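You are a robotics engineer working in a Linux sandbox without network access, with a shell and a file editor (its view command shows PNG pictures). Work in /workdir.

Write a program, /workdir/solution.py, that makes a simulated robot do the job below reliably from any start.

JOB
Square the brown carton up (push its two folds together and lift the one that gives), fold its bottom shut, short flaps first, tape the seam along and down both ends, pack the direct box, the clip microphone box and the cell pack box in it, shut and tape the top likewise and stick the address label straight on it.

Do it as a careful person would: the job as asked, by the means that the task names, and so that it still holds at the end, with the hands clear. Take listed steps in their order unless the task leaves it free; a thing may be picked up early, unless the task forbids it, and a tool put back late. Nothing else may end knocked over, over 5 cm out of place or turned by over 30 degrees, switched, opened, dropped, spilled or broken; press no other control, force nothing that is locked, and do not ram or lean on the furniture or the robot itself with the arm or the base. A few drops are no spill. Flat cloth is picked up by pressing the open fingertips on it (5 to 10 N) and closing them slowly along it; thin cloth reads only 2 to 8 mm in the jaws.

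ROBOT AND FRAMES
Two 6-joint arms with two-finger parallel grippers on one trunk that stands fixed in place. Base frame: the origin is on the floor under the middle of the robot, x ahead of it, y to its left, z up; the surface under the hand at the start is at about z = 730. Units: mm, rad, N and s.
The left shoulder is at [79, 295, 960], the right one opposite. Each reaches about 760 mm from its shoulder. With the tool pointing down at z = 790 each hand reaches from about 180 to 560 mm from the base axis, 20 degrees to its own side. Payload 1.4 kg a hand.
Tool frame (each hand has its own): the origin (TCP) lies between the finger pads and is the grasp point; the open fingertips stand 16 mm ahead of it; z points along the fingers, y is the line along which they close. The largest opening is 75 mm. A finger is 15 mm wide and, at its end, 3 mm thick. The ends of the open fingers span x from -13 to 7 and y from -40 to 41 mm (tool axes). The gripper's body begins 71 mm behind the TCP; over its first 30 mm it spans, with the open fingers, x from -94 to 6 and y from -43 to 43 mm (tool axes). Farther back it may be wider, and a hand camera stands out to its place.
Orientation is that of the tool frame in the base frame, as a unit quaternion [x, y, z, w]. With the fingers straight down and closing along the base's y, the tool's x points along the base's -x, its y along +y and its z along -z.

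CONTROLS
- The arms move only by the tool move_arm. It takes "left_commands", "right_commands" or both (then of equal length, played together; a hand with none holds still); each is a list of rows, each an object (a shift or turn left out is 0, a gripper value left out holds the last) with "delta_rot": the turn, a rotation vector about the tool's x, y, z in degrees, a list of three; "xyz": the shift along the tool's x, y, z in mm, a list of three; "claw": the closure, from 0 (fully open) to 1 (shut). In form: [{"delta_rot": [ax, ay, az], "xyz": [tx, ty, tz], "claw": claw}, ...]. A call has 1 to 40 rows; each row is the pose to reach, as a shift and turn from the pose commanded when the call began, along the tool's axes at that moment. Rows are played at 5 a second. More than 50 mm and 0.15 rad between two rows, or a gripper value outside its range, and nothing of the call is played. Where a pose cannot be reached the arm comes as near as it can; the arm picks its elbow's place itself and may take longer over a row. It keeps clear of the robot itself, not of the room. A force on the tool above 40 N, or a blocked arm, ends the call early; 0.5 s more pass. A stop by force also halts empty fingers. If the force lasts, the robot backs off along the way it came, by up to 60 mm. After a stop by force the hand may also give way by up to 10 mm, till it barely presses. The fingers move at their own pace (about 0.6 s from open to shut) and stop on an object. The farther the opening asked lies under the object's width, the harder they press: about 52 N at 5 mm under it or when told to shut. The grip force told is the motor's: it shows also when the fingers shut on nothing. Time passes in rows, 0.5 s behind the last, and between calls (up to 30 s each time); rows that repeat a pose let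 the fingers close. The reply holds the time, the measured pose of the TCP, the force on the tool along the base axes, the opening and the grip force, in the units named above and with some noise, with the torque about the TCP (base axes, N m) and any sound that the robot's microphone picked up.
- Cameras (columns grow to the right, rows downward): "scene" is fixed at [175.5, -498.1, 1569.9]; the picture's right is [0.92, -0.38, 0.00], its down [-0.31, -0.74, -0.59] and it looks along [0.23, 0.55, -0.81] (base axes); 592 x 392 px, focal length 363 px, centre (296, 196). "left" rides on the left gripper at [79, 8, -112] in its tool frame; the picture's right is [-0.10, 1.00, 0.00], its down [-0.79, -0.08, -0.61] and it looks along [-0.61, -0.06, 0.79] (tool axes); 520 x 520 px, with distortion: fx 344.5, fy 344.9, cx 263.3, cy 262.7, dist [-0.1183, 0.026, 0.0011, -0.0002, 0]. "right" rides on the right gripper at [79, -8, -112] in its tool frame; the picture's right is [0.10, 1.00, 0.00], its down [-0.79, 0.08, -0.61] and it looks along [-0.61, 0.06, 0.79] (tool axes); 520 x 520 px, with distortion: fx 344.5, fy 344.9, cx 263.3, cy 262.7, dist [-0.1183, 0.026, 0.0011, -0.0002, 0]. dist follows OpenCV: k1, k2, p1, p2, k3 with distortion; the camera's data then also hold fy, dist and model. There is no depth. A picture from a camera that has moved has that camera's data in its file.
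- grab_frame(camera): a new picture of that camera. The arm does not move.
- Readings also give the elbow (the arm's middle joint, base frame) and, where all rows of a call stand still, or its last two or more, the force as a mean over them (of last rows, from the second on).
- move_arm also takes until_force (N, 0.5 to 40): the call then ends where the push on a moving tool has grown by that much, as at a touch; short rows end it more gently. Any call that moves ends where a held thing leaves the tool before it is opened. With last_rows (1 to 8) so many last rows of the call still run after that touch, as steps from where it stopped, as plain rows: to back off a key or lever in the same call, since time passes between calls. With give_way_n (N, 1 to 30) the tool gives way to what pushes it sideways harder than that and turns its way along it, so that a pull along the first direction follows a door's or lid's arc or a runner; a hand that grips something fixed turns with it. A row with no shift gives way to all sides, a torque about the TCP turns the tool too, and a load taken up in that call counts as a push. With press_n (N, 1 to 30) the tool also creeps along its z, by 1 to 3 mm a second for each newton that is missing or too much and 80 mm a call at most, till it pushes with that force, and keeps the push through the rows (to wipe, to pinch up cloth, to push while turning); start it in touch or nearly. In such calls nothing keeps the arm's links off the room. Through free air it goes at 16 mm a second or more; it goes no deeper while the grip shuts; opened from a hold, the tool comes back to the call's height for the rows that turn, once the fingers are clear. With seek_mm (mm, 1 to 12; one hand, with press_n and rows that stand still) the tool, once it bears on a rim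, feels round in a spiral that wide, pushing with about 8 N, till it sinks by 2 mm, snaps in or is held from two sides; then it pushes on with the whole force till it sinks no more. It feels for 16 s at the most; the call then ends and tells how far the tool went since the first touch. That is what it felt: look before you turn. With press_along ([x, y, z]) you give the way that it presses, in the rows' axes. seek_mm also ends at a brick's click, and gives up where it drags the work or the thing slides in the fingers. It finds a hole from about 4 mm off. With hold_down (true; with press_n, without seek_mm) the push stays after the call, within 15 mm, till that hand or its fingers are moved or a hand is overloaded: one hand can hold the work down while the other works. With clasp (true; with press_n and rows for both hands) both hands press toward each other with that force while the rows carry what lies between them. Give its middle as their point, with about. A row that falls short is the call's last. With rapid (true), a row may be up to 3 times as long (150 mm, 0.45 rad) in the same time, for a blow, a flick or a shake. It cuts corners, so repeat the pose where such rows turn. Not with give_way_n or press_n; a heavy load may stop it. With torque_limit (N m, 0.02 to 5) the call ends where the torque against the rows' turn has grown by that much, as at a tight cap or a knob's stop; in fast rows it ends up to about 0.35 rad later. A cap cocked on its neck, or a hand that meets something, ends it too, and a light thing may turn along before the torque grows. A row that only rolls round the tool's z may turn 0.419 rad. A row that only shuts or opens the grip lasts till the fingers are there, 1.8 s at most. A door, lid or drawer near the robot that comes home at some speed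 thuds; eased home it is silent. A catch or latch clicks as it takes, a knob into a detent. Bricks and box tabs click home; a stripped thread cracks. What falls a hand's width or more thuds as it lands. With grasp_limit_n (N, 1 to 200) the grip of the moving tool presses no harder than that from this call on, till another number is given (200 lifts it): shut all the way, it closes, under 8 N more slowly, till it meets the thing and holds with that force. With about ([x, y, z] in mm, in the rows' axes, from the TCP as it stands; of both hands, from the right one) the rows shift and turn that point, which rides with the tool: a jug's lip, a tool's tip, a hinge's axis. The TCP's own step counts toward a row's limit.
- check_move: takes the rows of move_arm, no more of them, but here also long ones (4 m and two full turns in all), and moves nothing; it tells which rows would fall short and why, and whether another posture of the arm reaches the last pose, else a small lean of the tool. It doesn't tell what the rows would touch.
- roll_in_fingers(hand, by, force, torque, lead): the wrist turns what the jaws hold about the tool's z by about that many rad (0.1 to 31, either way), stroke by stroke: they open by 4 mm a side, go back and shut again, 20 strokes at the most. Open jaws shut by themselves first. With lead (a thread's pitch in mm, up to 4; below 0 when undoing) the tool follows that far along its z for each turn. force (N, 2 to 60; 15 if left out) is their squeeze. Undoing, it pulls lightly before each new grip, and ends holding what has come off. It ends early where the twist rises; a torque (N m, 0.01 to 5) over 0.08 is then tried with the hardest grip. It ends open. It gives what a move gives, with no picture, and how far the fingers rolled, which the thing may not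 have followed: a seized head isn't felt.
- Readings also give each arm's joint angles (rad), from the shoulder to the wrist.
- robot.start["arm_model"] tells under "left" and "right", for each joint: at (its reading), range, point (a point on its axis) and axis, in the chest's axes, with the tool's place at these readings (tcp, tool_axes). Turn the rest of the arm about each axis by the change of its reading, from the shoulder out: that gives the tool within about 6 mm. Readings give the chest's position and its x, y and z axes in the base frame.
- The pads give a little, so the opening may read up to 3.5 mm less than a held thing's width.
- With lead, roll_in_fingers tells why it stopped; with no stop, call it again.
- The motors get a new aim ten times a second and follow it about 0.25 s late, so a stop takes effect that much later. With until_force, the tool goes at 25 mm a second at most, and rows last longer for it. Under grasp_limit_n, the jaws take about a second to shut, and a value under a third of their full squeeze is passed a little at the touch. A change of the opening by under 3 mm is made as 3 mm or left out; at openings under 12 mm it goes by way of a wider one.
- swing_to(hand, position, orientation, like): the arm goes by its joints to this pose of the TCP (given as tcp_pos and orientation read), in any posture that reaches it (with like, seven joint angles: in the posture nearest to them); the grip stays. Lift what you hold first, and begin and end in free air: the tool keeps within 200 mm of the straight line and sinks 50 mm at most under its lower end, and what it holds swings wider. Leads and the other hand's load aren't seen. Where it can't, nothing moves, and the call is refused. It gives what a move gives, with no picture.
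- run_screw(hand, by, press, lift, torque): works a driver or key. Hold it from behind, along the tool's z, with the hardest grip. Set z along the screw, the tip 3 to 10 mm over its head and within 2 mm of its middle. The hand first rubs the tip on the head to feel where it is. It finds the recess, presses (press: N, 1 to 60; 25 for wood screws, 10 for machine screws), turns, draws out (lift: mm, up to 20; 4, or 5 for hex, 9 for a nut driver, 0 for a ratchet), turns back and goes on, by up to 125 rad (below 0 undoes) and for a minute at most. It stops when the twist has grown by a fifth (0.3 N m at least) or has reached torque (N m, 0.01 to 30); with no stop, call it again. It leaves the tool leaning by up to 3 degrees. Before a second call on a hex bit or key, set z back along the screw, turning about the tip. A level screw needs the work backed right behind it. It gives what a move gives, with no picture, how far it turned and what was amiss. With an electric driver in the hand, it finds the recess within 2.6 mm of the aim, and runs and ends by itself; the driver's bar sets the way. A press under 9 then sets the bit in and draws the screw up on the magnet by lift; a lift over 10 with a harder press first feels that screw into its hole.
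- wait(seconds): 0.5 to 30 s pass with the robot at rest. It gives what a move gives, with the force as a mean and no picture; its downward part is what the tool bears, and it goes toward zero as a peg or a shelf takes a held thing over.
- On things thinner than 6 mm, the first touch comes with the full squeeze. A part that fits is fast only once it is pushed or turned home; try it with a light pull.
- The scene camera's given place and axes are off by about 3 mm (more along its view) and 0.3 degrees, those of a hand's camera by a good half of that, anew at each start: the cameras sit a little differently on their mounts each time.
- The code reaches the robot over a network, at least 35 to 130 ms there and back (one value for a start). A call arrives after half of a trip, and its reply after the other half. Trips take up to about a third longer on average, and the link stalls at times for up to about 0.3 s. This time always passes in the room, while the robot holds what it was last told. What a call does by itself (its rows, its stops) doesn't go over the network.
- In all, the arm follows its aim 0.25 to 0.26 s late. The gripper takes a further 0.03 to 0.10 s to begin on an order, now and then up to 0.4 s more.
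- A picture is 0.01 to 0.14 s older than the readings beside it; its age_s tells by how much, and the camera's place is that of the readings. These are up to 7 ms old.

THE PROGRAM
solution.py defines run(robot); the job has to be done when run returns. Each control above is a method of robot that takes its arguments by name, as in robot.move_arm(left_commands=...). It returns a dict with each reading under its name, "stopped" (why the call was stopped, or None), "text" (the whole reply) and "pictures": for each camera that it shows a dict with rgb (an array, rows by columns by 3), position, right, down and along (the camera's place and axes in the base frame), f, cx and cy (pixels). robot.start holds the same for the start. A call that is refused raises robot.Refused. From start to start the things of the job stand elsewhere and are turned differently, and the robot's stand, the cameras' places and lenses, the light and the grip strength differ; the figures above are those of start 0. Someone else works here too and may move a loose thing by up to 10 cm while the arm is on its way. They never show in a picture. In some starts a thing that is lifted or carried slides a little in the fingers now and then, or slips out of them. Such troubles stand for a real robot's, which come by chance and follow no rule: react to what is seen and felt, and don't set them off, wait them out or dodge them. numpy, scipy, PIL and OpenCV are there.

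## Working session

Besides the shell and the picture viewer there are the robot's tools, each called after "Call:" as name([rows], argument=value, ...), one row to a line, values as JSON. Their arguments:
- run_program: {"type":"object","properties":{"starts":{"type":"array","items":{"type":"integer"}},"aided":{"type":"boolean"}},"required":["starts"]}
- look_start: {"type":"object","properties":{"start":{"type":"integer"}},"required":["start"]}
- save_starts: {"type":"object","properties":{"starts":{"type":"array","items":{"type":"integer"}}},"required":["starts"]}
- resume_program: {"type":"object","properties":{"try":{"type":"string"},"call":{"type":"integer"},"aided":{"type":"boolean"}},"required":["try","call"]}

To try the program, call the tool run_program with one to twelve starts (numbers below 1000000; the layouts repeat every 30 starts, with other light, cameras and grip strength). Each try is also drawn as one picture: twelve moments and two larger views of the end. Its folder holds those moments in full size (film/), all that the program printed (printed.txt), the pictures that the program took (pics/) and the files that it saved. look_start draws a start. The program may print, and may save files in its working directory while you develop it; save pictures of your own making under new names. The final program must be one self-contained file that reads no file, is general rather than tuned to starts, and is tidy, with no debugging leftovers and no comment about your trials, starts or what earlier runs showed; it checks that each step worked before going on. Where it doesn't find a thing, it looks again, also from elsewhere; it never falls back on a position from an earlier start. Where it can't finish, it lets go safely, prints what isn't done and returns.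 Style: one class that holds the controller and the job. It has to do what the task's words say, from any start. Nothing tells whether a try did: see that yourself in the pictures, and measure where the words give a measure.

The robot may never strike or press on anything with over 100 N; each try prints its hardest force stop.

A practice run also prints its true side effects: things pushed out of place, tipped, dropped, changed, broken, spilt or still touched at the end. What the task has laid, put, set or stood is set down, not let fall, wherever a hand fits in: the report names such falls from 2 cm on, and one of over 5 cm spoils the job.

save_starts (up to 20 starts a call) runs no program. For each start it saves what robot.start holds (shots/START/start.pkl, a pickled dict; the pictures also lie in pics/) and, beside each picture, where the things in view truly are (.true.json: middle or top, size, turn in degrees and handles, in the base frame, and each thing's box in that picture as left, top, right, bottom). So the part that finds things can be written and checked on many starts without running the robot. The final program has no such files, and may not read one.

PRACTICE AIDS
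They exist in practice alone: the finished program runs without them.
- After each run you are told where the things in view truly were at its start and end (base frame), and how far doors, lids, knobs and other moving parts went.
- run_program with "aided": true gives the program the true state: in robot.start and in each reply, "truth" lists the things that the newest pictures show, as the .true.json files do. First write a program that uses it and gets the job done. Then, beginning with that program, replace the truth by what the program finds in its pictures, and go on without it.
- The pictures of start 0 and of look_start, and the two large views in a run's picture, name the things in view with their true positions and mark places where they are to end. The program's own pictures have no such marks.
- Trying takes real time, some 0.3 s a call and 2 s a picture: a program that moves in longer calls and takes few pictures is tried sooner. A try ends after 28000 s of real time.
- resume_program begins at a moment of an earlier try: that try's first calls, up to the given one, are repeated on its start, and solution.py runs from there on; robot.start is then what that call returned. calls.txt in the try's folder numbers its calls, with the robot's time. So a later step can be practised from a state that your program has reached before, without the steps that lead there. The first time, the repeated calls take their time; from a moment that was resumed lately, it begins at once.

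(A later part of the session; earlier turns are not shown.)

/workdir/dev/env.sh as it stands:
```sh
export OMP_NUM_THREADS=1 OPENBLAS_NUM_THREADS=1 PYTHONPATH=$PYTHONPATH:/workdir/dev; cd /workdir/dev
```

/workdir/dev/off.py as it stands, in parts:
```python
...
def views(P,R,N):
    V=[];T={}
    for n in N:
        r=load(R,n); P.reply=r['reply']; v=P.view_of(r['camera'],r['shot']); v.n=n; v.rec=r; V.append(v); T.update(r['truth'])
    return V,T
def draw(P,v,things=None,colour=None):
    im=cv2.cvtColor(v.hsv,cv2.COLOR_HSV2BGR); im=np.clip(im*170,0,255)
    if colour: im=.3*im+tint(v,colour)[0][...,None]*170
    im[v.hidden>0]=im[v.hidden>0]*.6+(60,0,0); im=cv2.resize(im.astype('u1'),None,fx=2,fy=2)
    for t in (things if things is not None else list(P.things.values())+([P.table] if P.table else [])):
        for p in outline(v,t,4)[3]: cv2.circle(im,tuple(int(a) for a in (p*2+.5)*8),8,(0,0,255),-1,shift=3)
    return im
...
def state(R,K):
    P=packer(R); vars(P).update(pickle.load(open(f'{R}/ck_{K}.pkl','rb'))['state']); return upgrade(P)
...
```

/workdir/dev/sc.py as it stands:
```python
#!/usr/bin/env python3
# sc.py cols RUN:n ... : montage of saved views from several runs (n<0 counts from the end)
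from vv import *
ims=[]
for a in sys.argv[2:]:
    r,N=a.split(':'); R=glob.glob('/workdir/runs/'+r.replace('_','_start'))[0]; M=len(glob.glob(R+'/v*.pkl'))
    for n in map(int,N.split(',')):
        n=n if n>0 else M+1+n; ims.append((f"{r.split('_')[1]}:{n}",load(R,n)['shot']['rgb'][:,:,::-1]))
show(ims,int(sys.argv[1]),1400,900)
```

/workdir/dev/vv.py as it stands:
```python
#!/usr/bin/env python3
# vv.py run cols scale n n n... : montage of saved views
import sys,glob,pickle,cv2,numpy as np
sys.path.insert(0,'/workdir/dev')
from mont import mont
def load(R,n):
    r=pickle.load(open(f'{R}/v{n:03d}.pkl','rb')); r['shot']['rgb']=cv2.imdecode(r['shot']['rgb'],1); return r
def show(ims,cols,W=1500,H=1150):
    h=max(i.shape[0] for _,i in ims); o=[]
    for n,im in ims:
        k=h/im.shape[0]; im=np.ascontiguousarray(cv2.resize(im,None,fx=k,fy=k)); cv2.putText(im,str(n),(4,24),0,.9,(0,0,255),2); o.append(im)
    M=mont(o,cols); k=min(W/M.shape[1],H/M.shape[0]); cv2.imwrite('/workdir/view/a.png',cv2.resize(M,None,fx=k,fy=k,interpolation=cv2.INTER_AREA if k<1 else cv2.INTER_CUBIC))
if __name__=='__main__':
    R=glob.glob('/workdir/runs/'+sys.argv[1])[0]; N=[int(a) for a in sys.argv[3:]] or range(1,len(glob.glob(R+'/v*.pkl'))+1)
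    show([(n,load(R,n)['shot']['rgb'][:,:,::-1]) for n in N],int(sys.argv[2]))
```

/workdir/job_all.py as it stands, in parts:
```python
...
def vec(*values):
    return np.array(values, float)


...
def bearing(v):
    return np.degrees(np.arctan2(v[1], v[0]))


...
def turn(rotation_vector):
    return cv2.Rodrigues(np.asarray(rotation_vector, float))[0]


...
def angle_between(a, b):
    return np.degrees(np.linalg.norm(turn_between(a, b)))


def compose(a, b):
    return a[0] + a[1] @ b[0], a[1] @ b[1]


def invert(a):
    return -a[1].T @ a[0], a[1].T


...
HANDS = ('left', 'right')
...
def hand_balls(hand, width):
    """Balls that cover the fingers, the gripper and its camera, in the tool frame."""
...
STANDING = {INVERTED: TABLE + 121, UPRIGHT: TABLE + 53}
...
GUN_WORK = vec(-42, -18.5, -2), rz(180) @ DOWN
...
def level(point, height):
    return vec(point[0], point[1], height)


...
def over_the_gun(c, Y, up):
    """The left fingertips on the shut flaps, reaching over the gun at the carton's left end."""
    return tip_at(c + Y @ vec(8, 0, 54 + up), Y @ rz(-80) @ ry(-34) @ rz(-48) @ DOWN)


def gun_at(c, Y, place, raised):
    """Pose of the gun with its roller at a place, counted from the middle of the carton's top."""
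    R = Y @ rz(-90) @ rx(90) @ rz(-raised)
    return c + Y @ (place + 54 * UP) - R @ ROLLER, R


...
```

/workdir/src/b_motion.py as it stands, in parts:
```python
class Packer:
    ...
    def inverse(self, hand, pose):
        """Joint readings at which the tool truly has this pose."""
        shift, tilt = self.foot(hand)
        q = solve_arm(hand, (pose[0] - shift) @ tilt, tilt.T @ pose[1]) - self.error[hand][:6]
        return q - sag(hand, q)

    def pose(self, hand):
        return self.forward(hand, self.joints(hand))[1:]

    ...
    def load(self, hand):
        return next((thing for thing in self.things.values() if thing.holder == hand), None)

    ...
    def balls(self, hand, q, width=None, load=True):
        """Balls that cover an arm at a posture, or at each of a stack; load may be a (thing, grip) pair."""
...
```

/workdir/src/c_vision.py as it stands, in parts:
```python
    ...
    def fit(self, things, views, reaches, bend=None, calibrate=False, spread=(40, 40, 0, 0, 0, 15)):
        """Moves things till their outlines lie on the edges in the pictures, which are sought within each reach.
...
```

```bash
cd /workdir; sed -n 140,162p runs/085_start51/log.txt | cut -c1-180; echo; sed -n 1,14p runs/085_start52/log.txt | cut -c1-180; cat src/g_tape.py
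```

```text
[1027] take right gun
[1040]  grip gun v194 m0.86 d3.6 by(0 0 0) 0deg (449 -601 789) e(5 1 1)
[1040] set_down right (450 -560 759)
[1042]  grip gun v195 m0.88 d3.6 by(0 0 0) 0deg (449 -560 789) e(5 0 1)
[1053] take right gun
[1062]  grip gun v200 m0.94 d4.3 by(0 0 0) 0deg (454 -564 788) e(6 0 1)
[1065] STOP stopped in row 12 (right hand): the held thing left the tool; the commanded pose is now the measured one ['shut', 'f', 'tape', 'travel', 'follow']
[1067] TROUBLE a move was stopped: stopped in row 12 (right hand): the held thing left the tool; the commanded pose is now the measured one ['shut', 'f', 'tape', 'travel', 'follow'
Trying to shut and tape the top: a move was stopped: stopped in row 12 (right hand): the held thing left the tool; the commanded pose is now the measured one.
[1067] recover
[1074]  see carton s202 ok m0.85 d1.6 (423 -113 783) y0 s89
[1074] views_around
[1096]  see gun l203,r204,s205 ok m0.65 d1.4 (559 -430 759)
[1096]  see carton s206 ok m0.85 d1.5 (423 -114 783) y1 s90
[1096]  see carton s207 ok m0.85 d1.5 (423 -114 783) y1 s90
[1096] tape
[1096] views_around
[1104] take right gun
[1118]  grip gun v214 m0.80 d4.9 by(-3 -1 20) 23deg (569 -435 772) e(19 -5 -17)
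[1118] TROUBLE the right hand cannot reach [ 607. -436.  769.] ['shut', 'f', 'tape', 'ready_gun', 'carry_gun', 'f', 'take', 'release', 'move', 'posture']
Trying to shut and tape the top: the right hand cannot reach [ 607. -436.  769.].
[1118] recover
[1122] set_down right (560 -428 759)

[0] == 0 find the things cpu0
[96] == 1 make room cpu15
[96] drag gun
[126]  see gun s24,r25 ok m0.58 d1.5 (594 -644 759) e(0 2 0) 1 tilt0
[126] drag gun
[139]  see gun s28,r29 ok m0.80 d1.1 (595 -600 759) e(-2 2 0) 0 tilt0
[139] take right gun
[149]  grip gun v33 m0.63 d5.0 by(27 -1 14) 8deg (591 -600 764) e(-6 2 3)
[156] TROUBLE the gun has slid in the fingers ['prepare', 'ready_gun', 'carry_gun', 'f', 'take']
Trying to make room: the gun has slid in the fingers.
[156] recover
[163]  see carton s37 ok m0.92 d1.1 (535 -306 736) y-16 s2
[163]  see carton s38 ok m0.92 d1.1 (535 -306 736) y-15 s2
[163] take right gun

    # ----------------------------------------------------------------------------------------------- taping

    def gun_aim(self, y, z, raised, force=(0, 0)):
        """The right hand's aim for the roller at a place beside the middle of the carton's top, pressing along y and z."""
        (c, Y), gun = self.frame(), self.things['gun']
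        pose = gun_at(c, Y, vec(2, y, z) + self.trim, raised)
        return self.bearing_load('right', compose(pose, invert(gun.grip)), (pose[0] + pose[1] @ ROLLER, Y @ vec(0, *force)))

    def roll(self, *stages):
        """Leads the roller from place to place, and trims its aim by what it misses where it does not press."""
        (c, Y), gun = self.frame(), self.things['gun']
        for y, z, raised, *force in stages:
            self.move({'right': self.gun_aim(y, z, raised, force or (0, 0))}, step=8, hold=1)
            miss = vec(2, y, z + 54) - (gun.p + gun.R @ ROLLER - c) @ Y
            self.trim = self.trim + np.clip(0.6 * miss, -6, 6) * (vec(0, *(force or (0, 0))) == 0)

    def check_gun(self):
        """Makes sure that the gun has not slid far in the fingers."""
        self.check_grip('right')
        p, R = compose(self.things['gun'].grip, GUN_WORK)
        if np.linalg.norm(p) > 22 or angle_between(np.eye(3), R) > 14:
            raise RuntimeError('the gun has slid in the hand')

    def hold_flaps(self):
        """Presses both long flaps shut with the left hand."""
        pose, _, width = on_both_flaps(*self.frame(), 45, 25)
        self.approach('carton', lambda: {'left': on_both_flaps(*self.frame(), 45, 25)[0]}, {'left': width})
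        way, widths = [], []
        for angle in np.linspace(45, 90, 10):
            pose, point, width = on_both_flaps(*self.frame(), angle)
            way.append(self.pushing('left', pose, (point, -np.interp(angle, (45, 90), (0, 10)) * UP)))
            widths.append(width)
        self.move({'left': way}, step=12, width={'left': widths}, hold=2)
        self.set_flaps(self.open_end() + 2, 90)
        if (self.spot('left', (6, 0, 16)) - point)[2] > 9:
            raise RuntimeError('the long flaps do not shut')

    def lay_tape(self):
        """Rolls the tape up the right wall, along the seam and down the left wall, and cuts it."""
        (c, Y), sounds = self.frame(), len(self.sounds)
        with self.keeping('left'):
            self.move({'right': self.gun_aim(-140, -50, 80)}, hold=2)
            self.check_gun()
            self.roll((-130, -50, 80), (-122, -50, 80), *[(-116, z, 80, 5, 0) for z in (-50, -25, -4)])
            if not self.heard('rip', sounds):
                raise RuntimeError('the tape does not take on the carton')
            self.roll((-116, -2, 80, 1, 0), (-116, 8, 80), (-106, 20, 80), (-86, 18, 76), (-86, 18, 76))
            self.check_gun()
            self.roll((-86, 12, 75, 1, -2), (-84, 12, 75, 1, -5), (-80, 12, 73, 1, -7), (-60, 12, 70, 1, -7),
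                      (-40, 12, 70, 1, -7))
        with self.keeping('right'):
            self.move({'left': shifted(self.aimed('left'), Y @ vec(0, 15, 50))}, step=8)
            self.move({'left': shifted(self.aimed('left'), Y @ vec(0, 100, 30))})
            self.travel('left', self.resting('left'), 0)
            self.roll(*[(y, 12, np.interp(y, (-40, 75), (70, 3)), 1, -7) for y in (-10, 20, 50, 75, 88)])
            self.travel('left', over_the_gun(c, Y, 55))
            self.move({'left': over_the_gun(c, Y, 8)})
            self.move({'left': self.pushing('left', over_the_gun(c, Y, 2), (c + Y @ vec(8, 0, 54), -11 * UP))},
                      step=5, hold=1)
            self.check_gun()
            self.roll((94, 13, 3, 1, 0), (108, 14, 3, 1, 0), (119, 6, 3), (120, -12, 3))
            sounds = len(self.sounds)
            self.roll((116, -12, 3, -2, 0), *[(116, z, 3, -5, 0) for z in (-14, -25, -40, -55)], (119, -55, 3))
            laid = self.heard('rip', sounds)
            self.move({'left': over_the_gun(c, Y, 55)}, step=15)
            self.rest('left')
        for y in (126, 145, 170, 195, 220, 240, 260):
            if not self.heard('snap', sounds):
                self.roll((y, -55, np.interp(y, (120, 170), (10, 45))))
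        if not (laid and self.heard('snap', sounds)):
            raise RuntimeError('the tape is not laid to its end and cut')

    def tape(self):
        """Tapes the folded end of the carton and puts the gun down again."""
        end = self.open_end()
        self.rest('left')
        self.look('gun')
        self.ready_gun()
        gun = self.take('right', 'gun', GUN_WORK, 22, 200)
        self.trim = np.zeros(3)
        self.travel('right', self.gun_aim(-190, -20, 75), hold=3)
        self.check_gun()
        with self.keeping('right'):
            self.hold_flaps()
        self.lay_tape()
        self.taped.append(end)
        self.set_flaps(end, 90)
        self.set_down('right', gun.origin)

    def shut(self):
        """Folds and tapes the end of the carton that points up, short flaps first."""
        end = self.open_end()
        if end not in self.taped:
            if self.things['carton'].shape[end:end + 2].min() < 75:
                self.fold_short_flaps()
            self.bring('tape')
            if self.things['carton'].shape[end + 2:end + 4].min() < 40:
                self.fold_long_flaps()
            self.tape()
        bend = np.zeros(9)
        bend[end + 2:end + 4] = 10
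        if self.look('carton', bend).shape[end + 2:end + 4].min() < 72:
            self.taped.remove(end)
            raise RuntimeError('the tape does not hold the flaps')
        self.set_flaps(end + 2, 90)
```

```bash
. /workdir/dev/env.sh; python3 sc.py 3 085_51:212,213,214 085_52:31,32,33; python3 - <<'E'
from off import *
for R,n in (('/workdir/runs/085_start51',214),('/workdir/runs/085_start52',33),('/workdir/runs/085_start52',42)):
    r=load(R,n); g=r['things']['gun']; p,Rr=invert(g.grip); print(n,r['where'],p.round(),Rr[:,2].round(2),Rr[:,0].round(2),r['reply']['right_width'],r['reply']['right_gripper_force'],{k:v for k,v in r['truth'].get('blue tape gun',{}).items() if k in('centre','tilt','yaw')})
E
sed -n 14,18p ../runs/085_start52/log.txt | cut -c1-150
```

```text
214 ['carry_gun', 'f', 'take', 'check_grip', 'check_grip'] [-51. -18.  -1.] [-0.4  0.  -0.9] [ 0.9 -0.  -0.4] 21.8 51.9 {'centre': [550.0, -430.0, 789.0], 'yaw': 148.0, 'tilt': 0}
33 ['carry_gun', 'f', 'take', 'check_grip', 'check_grip'] [-68. -19.  -1.] [ 0.8  0.  -0.6] [-0.6 -0.  -0.8] 21.4 49.6 {'centre': [597.0, -602.0, 761.0], 'yaw': 25.0, 'tilt': 1}
42 ['carry_gun', 'f', 'set_down', 'check_grip', 'check_grip'] [-72. -18.  -1.] [ 0.8  0.  -0.6] [-0.6  0.  -0.8] 21.8 50.6 {'centre': [513.0, -596.0, 784.0], 'yaw': 30.0, 'tilt': 2}
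[163] take right gun
[178]  grip gun v41 m0.60 d2.4 by(0 0 0) 0deg (593 -600 786) e(-6 4 2)
[178] set_down right (510 -590 759)
[179]  grip gun v42 m0.62 d2.5 by(0 0 0) 0deg (507 -591 787) e(-6 5 3)
[190] take right direct box
```

View /workdir/view/a.png

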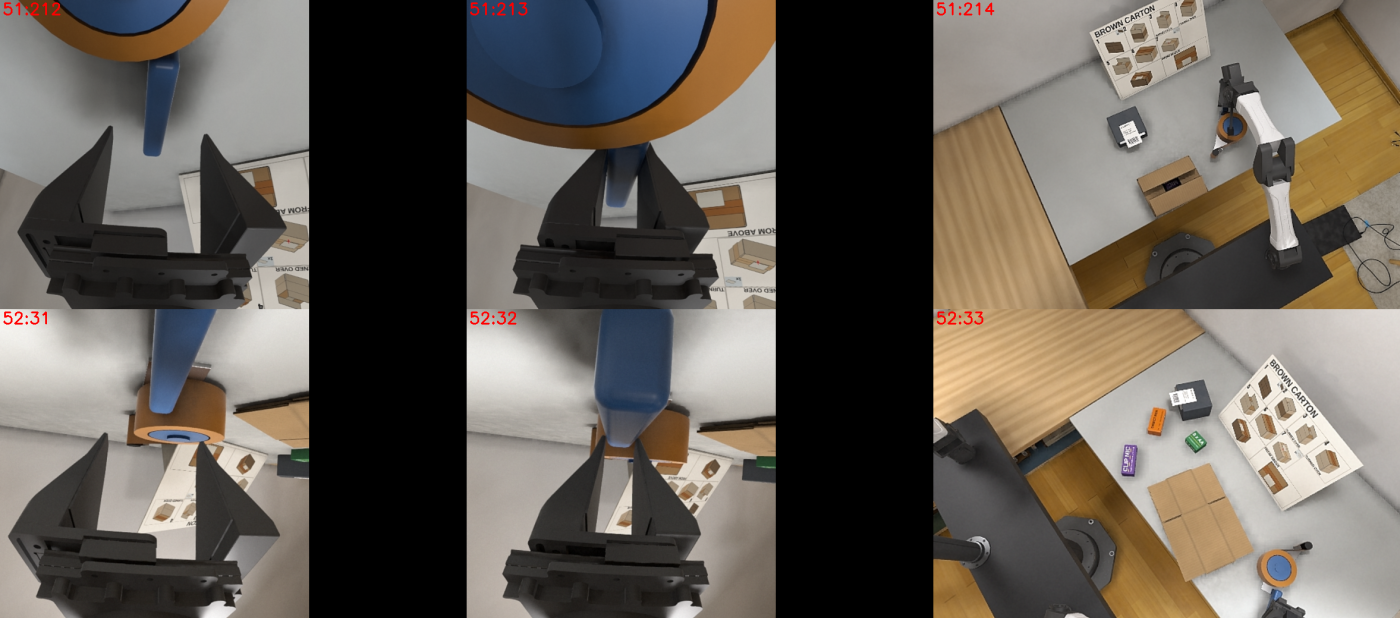

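```bash
cd /workdir; sed -n 1,330p src/c_vision.py
```

```text
    # --------------------------------------------------------------------------------------------- seeing

    def picture(self, camera):
        return self.view_of(camera, self.robot.grab_frame(camera=camera)['pictures'][camera])

    def view_of(self, camera, shot):
        """A picture without distortion, balanced on the grey of the table, and all that tells where it was taken."""
        rgb, f, c = shot['rgb'], vec(shot['f'], shot.get('fy', shot['f'])), vec(shot['cx'], shot['cy'])
        if 'dist' in shot:
            rgb = cv2.undistort(rgb, np.array([[f[0], 0, c[0]], [0, f[1], c[1]], [0, 0, 1]]), vec(*shot['dist']))
        given = vec(*shot['position']), np.array([shot['right'], shot['down'], shot['along']]).T
        view = SimpleNamespace(camera=camera, f=f, c=c, given=given, tints={}, hidden=np.zeros(rgb.shape[:2], np.uint8),
                               joints={hand: self.joints(hand) for hand in HANDS},
                               widths={hand: self.reply[hand + '_width'] for hand in HANDS})
        self.place_camera(view)
        self.mask_robot(view)
        rgb = cv2.GaussianBlur(rgb.astype(np.float32), (0, 0), 0.6)
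        rows, columns = np.nonzero(view.hidden[::4, ::4] == 0)
        rays = np.c_[(4 * np.c_[columns, rows] - c) / f, np.ones(len(rows))] @ view.R.T
        ground = view.p + rays * (view.p[2] - TABLE) / np.maximum(-rays[:, 2:], 1e-3)
        pixels = rgb[4 * rows, 4 * columns] + 1
        weight = np.where((np.abs(ground[:, :2] - (450, -100)) < (220, 520)).all(1), 1, 0.05) * (pixels.min(1) > 55)
        grey = np.ones(3)
        for limit in (0.25, 0.15, 0.08):
            neutral = weight * ((pixels / grey).min(1) > (1 - limit) * (pixels / grey).max(1)) + 1e-9
            grey = np.average(pixels, 0, neutral)
        view.hsv = cv2.cvtColor((rgb / grey).astype(np.float32), cv2.COLOR_RGB2HSV)
        return view

    def place_camera(self, view):
        error, pose = self.error[view.camera][-6:], view.given
        if view.camera in HANDS:
            q = view.joints[view.camera]
            pose = compose(self.forward(view.camera, q)[1:], compose(invert(chain(view.camera, q)[2:]), pose))
        view.p, view.R = compose(pose, (error[3:], turn(error[:3])))

    def mask_robot(self, view):
        view.hidden[:] = 0
        for hand in HANDS:
            q, half = view.joints[hand], view.widths[hand] / 2
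            balls = self.balls(hand, q, 2 * half, load=None)
            _, p, R = self.forward(hand, q)
            for side in (-1, 1):
                finger = [(x, side * y, z) for xs, ys, z in (((7, -10), (half - 1, half + 5), 17),
                                                             ((7, -94), (half - 1, half + 40), -62))
                          for x in xs for y in ys]
                paint(view.hidden, view, p + np.array(finger) @ R.T)
            if hand == view.camera:
                view.hidden[int(view.c[1] + 0.3 * view.f[1]):] = 1
                balls = balls[:9]
            depth = (balls[:, :3] - view.p) @ view.R[:, 2]
            for ball, distance in zip(balls[depth > 30], depth[depth > 30]):
                centre = project(view, ball[:3])
                if np.abs(centre - view.c).max() < 900:
                    radius = (ball[3] + 8) * view.f[0] / distance * np.linalg.norm(ball[:3] - view.p) / distance
                    cv2.circle(view.hidden, tuple(int(v) for v in centre), int(radius), 1, -1)
        view.hidden[:] = cv2.dilate(view.hidden, np.ones((7, 7), np.uint8))

    def evidence(self, view, thing):
        """The thing's colour in a picture; NaN where the robot or a nearer thing is in the way."""
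        hidden = np.zeros_like(view.hidden)
        distance = np.linalg.norm(thing.p - view.p)
        for other in self.things.values():
            for piece in parts_of(other, hidden=True) if other.name != thing.name else []:
                points = corners(piece)
                nearer = np.linalg.norm(piece.centre - view.p) < distance and points[:, 2].max() > thing.p[2]
                if nearer or thing.name == 'table':
                    paint(hidden, view, points)
        hidden = cv2.dilate(hidden, np.ones((3, 3), np.uint8)) | view.hidden
        return np.where(hidden, np.nan, tint(view, thing.colour)[0]).astype(np.float32)

    def search(self, thing, views, low, high, yaws, step):
        """Puts a thing on the table where the pictures best show it, within a range of x, y and added yaw."""
        pieces = parts_of(thing)
        spacing = np.sqrt(sum(np.prod(np.sort(2 * piece.half)[1:]) for piece in pieces) / 70)
        inside = np.vstack([lattice(piece, spacing, 4) for piece in pieces]) - thing.p
        hull = cv2.convexHull(inside[:, :2].astype(np.float32))[:, 0]
        rim = np.vstack([np.linspace(a, b, 2 + int(np.linalg.norm(a - b) / spacing))[1:]
                         + unit(b - a)[::-1] * (1, -1) * (10 + step) for a, b in zip(hull, np.roll(hull, -1, 0))])
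        probes = np.vstack([inside, np.c_[rim, np.full(len(rim), TABLE - thing.p[2])]])
        shares = [self.evidence(view, thing) for view in views]

        def mean_share(points):
            values = np.array([sample(share, project(view, points)) for view, share in zip(views, shares)])
            return np.nansum(values, 0), np.isfinite(values).sum(0)

        places = np.array([(x, y, thing.p[2]) for x in np.arange(low[0], high[0] + 1, step)
                           for y in np.arange(low[1], high[1] + 1, step)])
        taken = self.obstacles(('table', 'leaflet', thing.name))
        free = gaps(np.c_[places, np.full(len(places), 12)][:, None], taken) > 0
        places = places[free] if free.any() and thing.name in BOXES else places
        total, count = mean_share(places[:, None] + inside[::len(inside) // 12 + 1])
        places = places[np.argsort(-total.sum(1) / (count.sum(1) + 3))[:500]]
        scores = []
        for yaw in yaws:
            total, count = mean_share(places[:, None] + probes @ rz(yaw).T)
            inner, outer = slice(len(inside)), slice(len(inside), None)
            scores.append(total[:, inner].sum(1) / (count[:, inner].sum(1) + 0.15 * len(inside))
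                          - 0.6 * (total[:, outer].sum(1) + 1) / (count[:, outer].sum(1) + 3))
        yaw, place = np.unravel_index(np.argmax(scores), np.shape(scores))
        thing.p, thing.R = places[place], rz(yaws[yaw]) @ thing.R
        return np.max(scores)

    def stand(self, thing):
        """Lowers or lifts a thing onto the table."""
        thing.p = thing.p + (TABLE - points_of(thing)[:, 2].min()) * UP

    def fit(self, things, views, reaches, bend=None, calibrate=False, spread=(40, 40, 0, 0, 0, 15)):
        """Moves things till their outlines lie on the edges in the pictures, which are sought within each reach.

        spread tells how far a thing may shift and turn: along the base's axes, or those of the tool that holds it.
        bend tells the same of the carton's angles. With calibrate the errors of arms and cameras are fitted too.
        Each thing is told the share of its visible outline that matches, and the doubt that is left of its pose.
        """
        before = [copy.copy(thing) for thing in things]
        bend = np.zeros(9) if bend is None else np.asarray(bend, float)
        spreads = [np.r_[spread, bend if thing.shape is not None else []] for thing in things]
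        spreads += [ARM_SPREAD, ARM_SPREAD, SCENE_SPREAD] if calibrate else []
        cuts, sigma = np.cumsum([len(s) for s in spreads])[:-1], np.concatenate(spreads)
        x, free = np.zeros(len(sigma)), np.flatnonzero(sigma)
        if calibrate:
            x[cuts[-3]:] = np.concatenate([self.error[camera] for camera in HANDS + ('scene',)]) / sigma[cuts[-3]:]

        def adopt(values):
            values = np.split(values * sigma, cuts)
            for thing, old, change in zip(things, before, values):
                axes = self.pose(thing.holder)[1] if thing.holder else np.eye(3)
                thing.p, thing.R = old.p + axes @ change[:3], turn(axes @ np.radians(change[3:6])) @ old.R
                if thing.shape is not None:
                    thing.shape = old.shape + change[6:]
                    self.stand(thing)
            if calibrate:
                self.error = dict(zip(HANDS + ('scene',), values[-3:]))
                for view in views:
                    self.place_camera(view)

        def misses(values):
            adopt(values)
            points = [points_of(thing) for thing in things]
            return np.concatenate([np.zeros(0)] + [
                ((project(view, points[k][a] * (1 - share) + points[k][b] * share) - target) * normal).sum(1)
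                for k, view, a, b, share, target, normal in matches])

        for reach in reaches:
            matches, visible = [], np.zeros(len(things))
            for (k, thing), view in itertools.product(enumerate(things), views):
                a, b, share, pixel, normal = outline(view, thing, 4 if view.camera == 'scene' else 8)
                if len(a):
                    colour = self.evidence(view, thing)
                    visible[k] += np.isfinite(sample(colour, pixel - 2 * normal) + sample(colour, pixel + 2 * normal)).sum()
                    zoom = np.clip(view.f[0] / np.linalg.norm(thing.p - view.p), 1, 2.5)
                    offset = edge_offsets(colour, tint(view, thing.colour)[1], pixel, normal,
                                          int(reach * zoom) if view.camera in HANDS else max(3, reach // 3))
                    target, good = pixel + offset[:, None] * normal, np.isfinite(offset)
                    matches.append((k, view, a[good], b[good], share[good], target[good], normal[good] / zoom))
            miss = misses(x)
            slope = np.array([misses(x + 0.01 * np.eye(len(x))[i]) - miss for i in free]).T / 0.01
            change = np.zeros(len(free))
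            for scale in np.geomspace(reach / 1.5, max(0.8, reach / 8), 8):
                weighted = slope.T / (1 + ((miss + slope @ change) / scale) ** 2) ** 2 / max(2, reach / 3) ** 2
                information = weighted @ slope + np.eye(len(free))
                change = -np.linalg.solve(information, weighted @ miss + x[free])
            x[free] += change
            miss = misses(x)
        owner = np.concatenate([np.zeros(0)] + [np.full(len(match[2]), match[0]) for match in matches])
        doubt = np.zeros(len(x))
        doubt[free] = np.sqrt(np.diag(np.linalg.inv(information))) * sigma[free]
        for k, (thing, own) in enumerate(zip(things, np.split(doubt, cuts))):
            thing.match = (np.abs(miss[owner == k]) < (3 if thing.holder else 2)).sum() / (visible[k] + 3)
            thing.doubt = np.linalg.norm(own[:6])
            if thing.holder:
                thing.grip = compose(invert(self.pose(thing.holder)), (thing.p, thing.R))

    def fit_best(self, thing, views, starts, **options):
        """Fits a thing from each of some poses, and keeps the fit that matches best."""
        fits = []
        for p, R in starts:
            fits.append(copy.copy(thing))
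            fits[-1].p, fits[-1].R = p, R
            self.fit(fits[-1:], views, (18, 9, 4), **options)
        vars(thing).update(vars(max(fits, key=lambda fitted: fitted.match)))

    def slot_side(self, views):
        """Above 0 if the flat carton's upper flaps part on the side where they should."""
        carton, darkness = self.things['carton'], np.zeros(2)
        for view, (k, x) in itertools.product(views, enumerate((30, -30))):
            strip = np.array([[(x + dx, 6, z) for dx in range(-12, 13, 2)] for z in (-110, -90, -70, 70, 90, 110)])
            value = np.where(view.hidden, np.nan, view.hsv[..., 2]).astype(np.float32)
            value = sample(value, project(view, carton.p + strip @ carton.R.T))
            darkness[k] += np.nansum(np.maximum(0.85 - value.min(1) / np.median(value, 1), 0))
        return darkness[0] - darkness[1]

    def recognise(self, views):
        """Finds all things in the survey's pictures, and with them the errors of the arms and cameras."""
        scene = [view for view in views if view.camera == 'scene']
        carton = new_thing('carton', 'brown', [], 0, np.r_[2.0, np.zeros(8)])
        carton.R = ON_ITS_FRONT
        self.stand(carton)
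        wanted = [(carton, 180, 10, 15), (new_thing('gun', 'gun', GUN, 29, extra=GUN_NOSE), 360, 10, 12)]
        wanted += [(new_thing(name, colour, [part((0, 0, 0), size / 2)], size[2] / 2), 180, 15, 8)
                   for name, (colour, size) in BOXES.items()]

        def find(thing, period, turn_step, step, pictures, least):
            if self.search(thing, pictures, (200, -750), (900, 480), np.arange(0, period, turn_step), step) > least:
                self.things[thing.name] = thing

        self.things, self.unseen = {}, []
        for entry in wanted:
            find(*entry, scene, 0.45)
        if 'carton' not in self.things:
            find(*wanted[0], views, 0)
        self.fit(list(self.things.values()), scene, (24, 12, 6))
        self.fit(list(self.things.values()), views, (48, 36, 24, 12), calibrate=True, spread=(5, 5, 0, 0, 0, 3))
        for view in views:
            self.mask_robot(view)
        for entry in wanted:
            if entry[0].name not in self.things or entry[0].match < 0.55:
                find(*entry, views, 0.2)
        if self.slot_side(views) < 0:
            carton.R = rz(180) @ carton.R
        self.fit(list(self.things.values()), views, (12, 6, 4, 3), calibrate=True)
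        self.find_fittings(views)

    def find_fittings(self, views):
        """Finds the feeder with the side on which the label leaves it, the leaflet and the table's near left corner."""
        feeder = self.things['feeder'] = new_thing('feeder', 'dark', FEEDER, 37.5, extra=FEEDER_LIP)
        self.search(feeder, views, (250, -600), (950, 500), np.arange(0, 90, 10), 12)
        self.fit_best(feeder, views, [(feeder.p, rz(yaw) @ feeder.R) for yaw in (0, 30, 60)])
        feeder.R = max((rz(yaw) @ feeder.R for yaw in range(0, 360, 90)), key=lambda R: self.label_share(views, R))
        self.fit([feeder], views, (9, 6, 4))
        leaflet = new_thing('leaflet', 'print', LEAFLET, 133, extra=LEAFLET_STAND)
        self.search(leaflet, views, (600, -600), (1050, 200), np.arange(-32, 33, 8), 25)
        self.search(leaflet, views, leaflet.p - 30, leaflet.p + 30, np.arange(-6, 7, 2), 6)
        self.things['leaflet'] = leaflet
        self.table = new_thing('table', 'pale', [part((250, -450, 0), (250, 450, 0.1))], 0)
        self.search(self.table, views, (100, 200), (450, 750), np.arange(-24, 25, 4), 20)
        self.fit([self.table], views, (36, 18, 9, 4))
        self.unseen = [part(self.table.p + self.table.R @ vec(780, 0, 0), (100, 1500, 900), self.table.R)]

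    def shown(self, view, colour, points):
        """How much a picture has a colour at some points; NaN where the robot is in the way."""
        return sample(np.where(view.hidden, np.nan, tint(view, colour)[0]).astype(np.float32), project(view, points))

    def label_share(self, views, R):
        """How pale the place is where the label lies on a feeder that has these axes."""
        points = self.things['feeder'].p + (lattice(LABEL[0], 8, 6) + LABEL_ON_FEEDER) @ R.T
        points = points[np.linalg.norm(points - self.things['feeder'].p, axis=1) < 68]
        values = np.array([self.shown(view, 'pale', points) for view in views])
        return np.nansum(values) / (np.isfinite(values).sum() + 1)

    def mount(self, hand):
        """Pose of a hand's camera in its tool frame."""
        shot = self.robot.start['pictures'][hand]
        axes = np.array([shot['right'], shot['down'], shot['along']]).T
        return compose(invert(chain(hand, self.joints(hand))[2:]), (vec(*shot['position']), axes))

    def viewpoints(self, hand, target, near, far, count=600):
        """Free postures from which a hand's camera sees a point beside its fingers."""
        place, axes = self.mounts[hand]
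        heading, pitch, lean, roll, distance = self.random.uniform(
            (-35, -10, -35, -90, near), (35, 85, 35, 90, far), (count, 5)).T
        R = rz(bearing(target - SHOULDER[hand]) + heading) @ ry(-pitch) @ rx(lean) @ rz(roll) @ DOWN
        ray = R @ axes @ unit(vec(0, -0.36, 1))
        q = self.inverse(hand, (target - ray * distance[:, None] - R @ place, R))
        q = q[(slack(q) > 8) & (ray[:, 2] < -0.45)]
        return q[(self.clearance(hand, q) > 28) & (self.apart(hand, q) > 70)] if len(q) else q

    def survey_views(self):
        """Pictures of the whole table from postures that differ as much as possible."""
        targets = {'left': [(400, 350), (600, 200), (400, 150), (620, 0), (450, 0), (350, -100), (500, -150),
                            (400, -200), (450, -80)],
                   'right': [(420, -520), (520, -450), (680, -300), (400, -350), (330, -220), (520, -220),
                             (420, -150), (660, -80), (450, -30)]}
        self.rest(*HANDS)
        views = [self.picture('scene')]
        for hand in HANDS:
            used = [self.aim[hand]]
            for x, y in targets[hand]:
                q = self.viewpoints(hand, vec(x, y, TABLE), 280, 450)
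                if len(q):
                    novelty = np.linalg.norm((q[:, None] - used) * vec(0.3, 1, 1, 1, 1.5, 0.6), axis=-1).min(1)
                    used.append(q[novelty.argmax()])
                    self.travel(hand, used[-1], hold=3)
                    views.append(self.picture(hand))
            views.append(self.picture('scene'))
            self.rest(hand)
        return views

    def survey(self):
        """Looks the table over, once more if a thing is missing."""
        views = []
        for _ in range(2):
            views += self.survey_views()
            self.recognise(views)
            missing = [name for name in ('carton', 'gun', 'feeder', *BOXES)
                       if name not in self.things or self.things[name].match < 0.35]
            if not missing:
                return
        raise RuntimeError('not found: ' + ', '.join(missing))

    def cameras_on(self, thing):
        """The cameras that have a thing before them."""
        cameras = ['scene']
        for hand in HANDS:
            place, axes = compose(self.pose(hand), self.mounts[hand])
            local = (points_of(thing) - place) @ axes
            if ((np.abs(local[:, :2]).max(1) < 0.75 * local[:, 2]) & (local[:, 1] < 0.25 * local[:, 2])).mean() > 0.2:
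                cameras.append(hand)
        return cameras

    def place(self, thing, views, bend=None, around=130, doubt=3.5):
        """Fits a thing where it was or, failing that, around there; leaves it as it was if it isn't seen well."""
        old = copy.copy(thing)
        if bend is None and thing.shape is not None and thing.shape[SHEAR] > 20:
            bend = [2.5] + [1.5] * 8
        self.fit([thing], views, (18, 9, 4), bend)
        if thing.match < 0.6:
            near = copy.copy(thing)
            vars(thing).update(vars(old))
            span = 180 if around > 200 and thing.name == 'gun' else 90 if around > 200 or thing.name in BOXES else 40
            self.search(thing, views, old.p - around, old.p + around, np.arange(-span, span + 1, 10), 9)
            self.fit([thing], views, (18, 9, 4), bend)
            if thing.match < near.match + 0.1:
                vars(thing).update(vars(near))
        if thing.match > 0.42 and thing.doubt < doubt:
            return True
        vars(thing).update(vars(old))
        return False
```

```bash
cd /workdir; sed -n 330,420p src/c_vision.py; . dev/env.sh; cat > /tmp/g.py <<'E'
from off import *
R='/workdir/runs/085_start51'
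P=state(R,6)
r=load(R,213); P.error=r['error']; P.things=r['things']; V,T=views(P,R,[213,214])
g=P.things['gun']; old=copy.copy(g); print(g.p,bearing(g.R[:,0]),T['blue tape gun']['centre'],T['blue tape gun']['yaw'])
ims=[draw(P,V[0],[g],'gun')]
P.fit([g],V[:1],(12,6,4),spread=(8,2,3,1,4,3)); print(g.match,g.p,bearing(g.R[:,0])); ims.append(draw(P,V[0],[g]))
p,Rr=P.pose('right')
for angle in (0,-20,20,-45,45):
  for along in (0,-30,30,60,90):
    sw=turn(Rr[:,1]*np.radians(angle)); t=copy.copy(g); t.p,t.R=p+sw@(old.p+along*old.R[:,0]-p),sw@old.R
    P.fit([t],V,(18,9,4),spread=(20,2,12,1,10,3)); 
    if t.match>.5: print(angle,along,round(t.match,2),round(t.doubt,1),(t.p-old.p).round(),round(angle_between(t.R,old.R)))
    if angle==0==along: ims.append(draw(P,V[0],[t]))
cv2.imwrite('/workdir/view/a.png',cv2.resize(np.hstack(ims),None,fx=.45,fy=.45,interpolation=cv2.INTER_AREA))
E
python3 /tmp/g.py
```

```text
    def glance(self, name, bend=None):
        """Looks for a thing without moving; tells whether it was seen."""
        thing = self.things[name]
        return self.place(thing, [self.picture(camera) for camera in self.cameras_on(thing)], bend)

    def close_view(self, hand, target):
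        """A picture of a point by a hand's camera, from the nearest posture that has it in view; or none."""
        q = self.viewpoints(hand, target, 230, 420)
        if not len(q) or self.load(hand):
            return []
        self.travel(hand, q[np.linalg.norm(q - self.aim[hand], axis=1).argmin()], hold=3)
        return [self.picture(hand)]

    def views_around(self, target):
        """Pictures of a point by both hands, and by the scene camera with the arms out of the way."""
        views = []
        for hand in HANDS:
            views += self.close_view(hand, target)
            self.rest(hand)
        return views + [self.picture('scene')]

    def look(self, name, bend=None):
        """Finds where a thing is now, from other places and farther around if a glance won't do."""
        thing = self.things[name]
        if self.glance(name, bend):
            return thing
        for around in (130, 400):
            if self.place(thing, self.views_around(thing.p), bend, around):
                return thing
        raise RuntimeError(f'the {name} is not to be seen')

    def review(self):
        """Checks in a picture of the scene whether things have been moved."""
        views = [self.picture('scene')]
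        for name, thing in self.things.items():
            if name not in ('leaflet', *self.packed) and not thing.holder:
                old = copy.copy(thing)
                seen = self.place(thing, views, doubt=10) and thing.match > 0.55
                if not seen or np.linalg.norm(points_of(thing) - points_of(old), axis=1).mean() < 12:
                    vars(thing).update(vars(old))

    def best_guess(self, guesses, views, bend=None, least=0.5):
        """Seeks each guess at how a thing lies, and gives the index of the best one if it is good; the first counts more."""
        worth = [guess.match if self.place(guess, views, bend, 260) else 0 for guess in guesses]
        worth[0] *= 1.15
        if max(worth) < least:
            raise RuntimeError(f'the {guesses[0].name} is not to be seen')
        return np.argmax(worth)

    def find_carton(self):
        """Finds the carton after a mishap, in which it may have tipped over or sprung open or shut."""
        carton, (c, Y) = self.things['carton'], self.frame()
        if self.glance('carton') and carton.match > 0.75:
            return
        ways = [(self.turns, carton.shape)]
        if self.turns == LYING:
            ways += [(LYING, np.r_[shear, np.zeros(8)]) for shear in (2, 25, 55, 90)]
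        if carton.shape[SHEAR] > 75 and not self.packed:
            ways += [(turns, carton.shape) for turns in (self.turns - 1, self.turns + 1) if LYING <= turns <= UPRIGHT]
        guesses = [self.posed_carton(turns, c, Y, shape) for turns, shape in ways]
        best = self.best_guess(guesses, self.views_around(c), [8] + [6] * 8)
        self.turns, self.things['carton'] = ways[best][0], guesses[best]

    def find_fallen(self, name):
        """Finds a thing that has left the hand; a box may lie on another side now, aslant, or in the carton."""
        thing = self.things[name]
        guesses = [copy.copy(thing)]
        if name in BOXES:
            half = thing.parts[0].half[[0, 2, 1]]
            guesses.append(new_thing(name, thing.colour, [part((0, 0, 0), half)], half[2]))
            guesses[1].p, guesses[1].R = level(thing.p, guesses[1].p[2]), thing.R
            if self.turns == UPRIGHT and self.in_carton(name):
                self.packed.append(name)
                return
        views = self.views_around(thing.p)
        thing = self.things[name] = guesses[self.best_guess(guesses, views, least=0.4)]
        aslant = copy.copy(thing)
        self.fit([aslant], views, (12, 9, 6, 4), spread=(10, 10, 6, 8, 8, 8))
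        if aslant.match > thing.match + 0.08:
            self.things[name] = aslant

    def approach(self, name, poses, width, bend=None):
        """Takes the hands to poses by a thing, and again if it then shows that the thing has been moved."""
        for _ in range(4):
            before = points_of(self.things[name])
            self.gather(poses(), width)
            if not self.glance(name, bend) or np.abs(points_of(self.things[name]) - before).mean() < 6:
                return
        raise RuntimeError(f'the {name} does not stay in its place')
[ 559.5 -428.2  789.1] 147.84982303698754 [550.0, -430.0, 789.0] 148.0
0.17391304347826086 [ 560.4 -428.8  789.5] 148.32590221466887
0 -30 0.56 4.1 [ 21. -14. -13.] 10
-20 0 0.8 4.9 [  9.  -7. -17.] 23
-45 0 0.68 4.9 [ 13.  -8. -18.] 31
45 90 0.57 13.0 [-39.  25. 102.] 40
```

View /workdir/view/a.png

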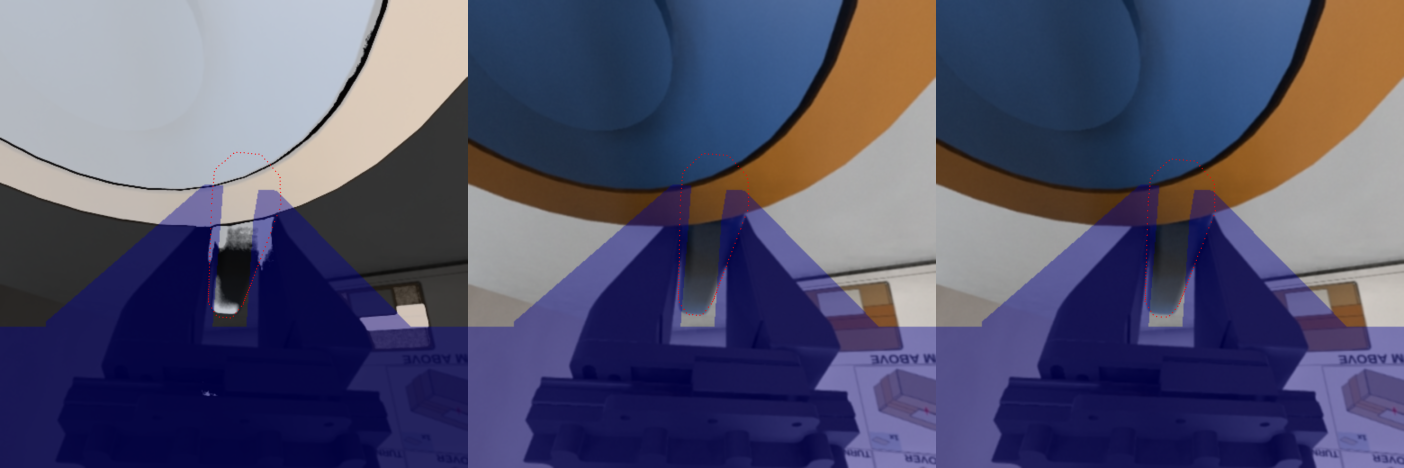

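```bash
cd /workdir; cat src/a_pictures.py
```

```text
# --------------------------------------------------------------------------------------------- pictures

# Hue, its tolerance, and the least and most saturation of each colour.
COLOURS = {'brown': (32, 13, 0.19, 0.66), 'orange': (24, 11, 0.49, 2), 'purple': (265, 28, 0.17, 2),
           'green': (137, 40, 0.17, 2), 'blue': (215, 22, 0.3, 2)}


def ramp(x, middle, width):
    return np.clip((x - middle) / width + 0.5, 0, 1)


def project(view, points):
    local = (points - view.p) @ view.R
    return local[..., :2] / np.maximum(local[..., 2:], 1.0) * view.f + view.c


def sample(image, pixels):
    """Image values at pixel places of any shape; NaN outside."""
    flat = np.clip(pixels.reshape(-1, 2), -9, 9999).astype(np.float32)
    rows = np.resize(flat, (len(flat) // 512 + 1, 512, 2))
    values = cv2.remap(image, rows, None, cv2.INTER_LINEAR, borderValue=np.nan)
    return values.ravel()[:len(flat)].reshape(pixels.shape[:-1])


def paint(mask, view, points):
    """Fills the outline of some points; gives the indices of its corners, or none if it is behind the camera."""
    if ((points - view.p) @ view.R[:, 2]).min() < 15:
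        return []
    pixels = project(view, points).astype(np.float32)
    hull = cv2.convexHull(pixels, returnPoints=False)[:, 0]
    cv2.fillConvexPoly(mask, (pixels[hull] * 8).round().astype(np.int32), 1, shift=3)
    return hull


def tint(view, colour):
    """How much each pixel has a colour, and a measure that falls evenly across that colour's edges."""
    if colour not in view.tints:
        hue, saturation, value = cv2.split(view.hsv)
        if colour in COLOURS:
            middle, span, least, most = COLOURS[colour]
            share = (ramp(span, np.abs(wrap(hue - middle)), 0.4 * span) * ramp(saturation, least, 0.12)
                     * ramp(most, saturation, 0.12))
            view.tints[colour] = share, saturation * np.sqrt(value)
        elif colour == 'gun':
            view.tints[colour] = np.maximum(tint(view, 'orange')[0], tint(view, 'blue')[0]), tint(view, 'blue')[1]
        elif colour == 'dark':
            view.tints[colour] = ramp(0.56, value, 0.15) * ramp(0.4, saturation, 0.1), -value
        elif colour == 'pale':
            view.tints[colour] = ramp(value, 0.6, 0.15) * ramp(0.17, saturation, 0.1), -saturation
        else:
            fine = np.abs(cv2.GaussianBlur(value, (0, 0), 0.8) - cv2.GaussianBlur(value, (0, 0), 2.5))
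            busy = cv2.blur(ramp(fine, 0.035, 0.03), (9, 9) if view.camera == 'scene' else (21, 21))
            view.tints[colour] = ramp(busy, 0.2, 0.3), value
    return view.tints[colour]


def outline(view, thing, spacing=7):
    """Places on a thing's outline: two corners of the thing, the share between them, pixel and outward normal."""
    mask = np.zeros(view.hidden.shape, np.uint8)
    points, edges, first = [], [], 0
    for piece in parts_of(thing):
        points.append(corners(piece))
        hull = paint(mask, view, points[-1])
        edges += [(first + a, first + b) for a, b in zip(hull, np.roll(hull, -1))]
        first += len(points[-1])
    points = np.vstack(points)
    a, b = np.array(edges, int).reshape(-1, 2).T
    along = project(view, points[b]) - project(view, points[a])
    length = np.linalg.norm(along, axis=1)
    counts = np.where(length > 4, np.clip(length / spacing, 1, 80), 0).astype(int)
    edge = np.repeat(np.arange(len(a)), counts)
    share = ((np.arange(len(edge)) - (np.cumsum(counts) - counts)[edge] + 0.5) / counts[edge])[:, None]
    a, b, normal = a[edge], b[edge], along[edge, ::-1] * (1, -1) / length[edge, None]
    pixel = project(view, points[a] * (1 - share) + points[b] * share)
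    keep = sample(mask.astype(np.float32), pixel + 2 * normal) < 0.3
    return a[keep], b[keep], share[keep], pixel[keep], normal[keep]


def edge_offsets(share, level, pixel, normal, reach):
    """How far out along each normal a colour ends; NaN where it does not."""
    k = 2 + reach // 12
    offsets = np.arange(-reach - k, reach + k + 1)
    line = pixel[:, None] + offsets[:, None] * normal[:, None]
    means = np.lib.stride_tricks.sliding_window_view(sample(share, line), k, axis=1).mean(-1)
    drop = np.nan_to_num(means[:, :-k - 1] - means[:, k + 1:])
    best = (drop * (1 - 0.4 * (offsets[k:-k] / reach) ** 2)).argmax(1)
    rows = np.arange(len(pixel))
    near = np.nan_to_num(sample(level, line)[rows[:, None], best[:, None] + k + np.arange(-2, 3)])
    fall = np.maximum(-np.diff(near), 1e-6) ** 2
    found = offsets[best + k] + fall @ np.arange(-1.5, 2) / fall.sum(1) + 0.4
    return np.where(drop[rows, best] > 0.45, found, np.nan)
```

```bash
. /workdir/dev/env.sh; sed -n 98,107p ../runs/085_start52/log.txt | cut -c1-150; cat > /tmp/g.py <<'E'
from off import *
def nominal(P):
    Q=copy.copy(P); Q.error={**P.error,**{h:0*P.error[h] for h in HANDS}}; return Q
for R,K in (('085_start52',3),('085_start61',3),('085_start47',3),('085_start51',3),('083_start62',3),('083_start49',3)):
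    P=state('/workdir/runs/'+R,K); N=nominal(P); c,Y=P.stations['tape']; o=R
    for turns in STANDING:
        m=level(c,STANDING[turns])
        for up in (55,2):
          ql=P.inverse('left',over_the_gun(m,Y,up)); bl=N.balls('left',ql,0,None); best=(99,)
          for y,z in ((88,12),(108,14),(120,-12),(116,-55)):
            qr=P.inverse('right',compose(gun_at(m,Y,vec(2,y,z),3),GUN_WORK)); br=N.balls('right',qr,22,None)
            d=np.linalg.norm(bl[:,None,:3]-br[:,:3],axis=-1)-bl[:,None,3]-br[:,3]; i,j=np.unravel_index(d.argmin(),d.shape)
            best=min(best,(round(d.min()),y,int(i),int(j)))
          o+=f' {best}'
    print(o,np.degrees(P.error['right'][:6]).round(1),P.error['right'][9].round(),c[:2])
print(hand_balls('left',0)[:13].round())
E
python3 /tmp/g.py
```

```text
[680]  lag 3.0
[682]  lag -0.7
[701] tape
[707] take right gun
[720]  grip gun v150 m0.93 d4.3 by(0 0 0) 0deg (511 -598 790) e(-5 1 1)
[726]  grip gun v151 m0.66 d4.6 by(0 0 0) 0deg (457 -315 1032) e(-8 3 3)
[732]  see carton s152,l153 ok m0.68 d0.9 (446 -114 851) y6 s89 e(-8 0 2)(0 2 0) a87 b90/90/53/53 t?/?/-0/?
[736] lay_tape
[738]  grip gun v154 m0.72 d4.6 by(0 0 0) 0deg (465 -278 1001) e(-8 2 3)
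[750]  grip gun v155 m0.90 d4.4 by(0 0 0) 0deg (460 -214 1073) e(-8 2 3)
085_start52 (40, 108, 3, 8) (47, 108, 2, 10) (93, 108, 2, 8) (80, 88, 6, 6) [-0.1 -0.1  0.6  1.7 -1.   0.2] 6.0 [ 440. -110.]
085_start61 (71, 88, 6, 6) (54, 88, 7, 6) (77, 88, 7, 5) (54, 88, 7, 5) [ 0.4  0.2  0.1 -0.6  0.5 -0.3] -5.0 [ 411. -134.]
085_start47 (72, 108, 2, 10) (71, 88, 6, 7) (96, 88, 7, 5) (73, 88, 7, 6) [-0.  -0.2  0.4  2.1 -0.7 -2.4] 15.0 [ 422. -110.]
085_start51 (73, 108, 2, 10) (66, 88, 6, 6) (95, 88, 6, 5) (73, 88, 6, 6) [ 0.1 -0.   0.2 -1.9 -0.8  2.6] 2.0 [ 423. -116.]
083_start62 (69, 108, 2, 10) (66, 88, 6, 6) (95, 88, 6, 5) (74, 88, 6, 6) [-0.1  0.   0.4 -1.3 -1.8 -1.3] 3.0 [ 423. -116.]
083_start49 (75, 108, 3, 8) (64, 88, 6, 6) (92, 88, 7, 5) (69, 88, 7, 6) [ 0.   0.1  0.5  0.1 -0.7  1.9] 2.0 [ 429. -122.]
[[ -72.  -24.  -88.   24.]
 [ -72.   24.  -88.   24.]
 [ -44.  -24.  -88.   24.]
 [ -44.   24.  -88.   24.]
 [ -16.  -24.  -88.   24.]
 [ -16.   24.  -88.   24.]
 [ -44.    0. -118.   42.]
 [ -44.    0. -142.   42.]
 [ -44.    0. -166.   42.]
 [  15.    0. -112.   14.]
 [  50.    0. -112.   14.]
 [  79.    8. -112.   22.]
 [   3.   -2.   13.    3.]]
```

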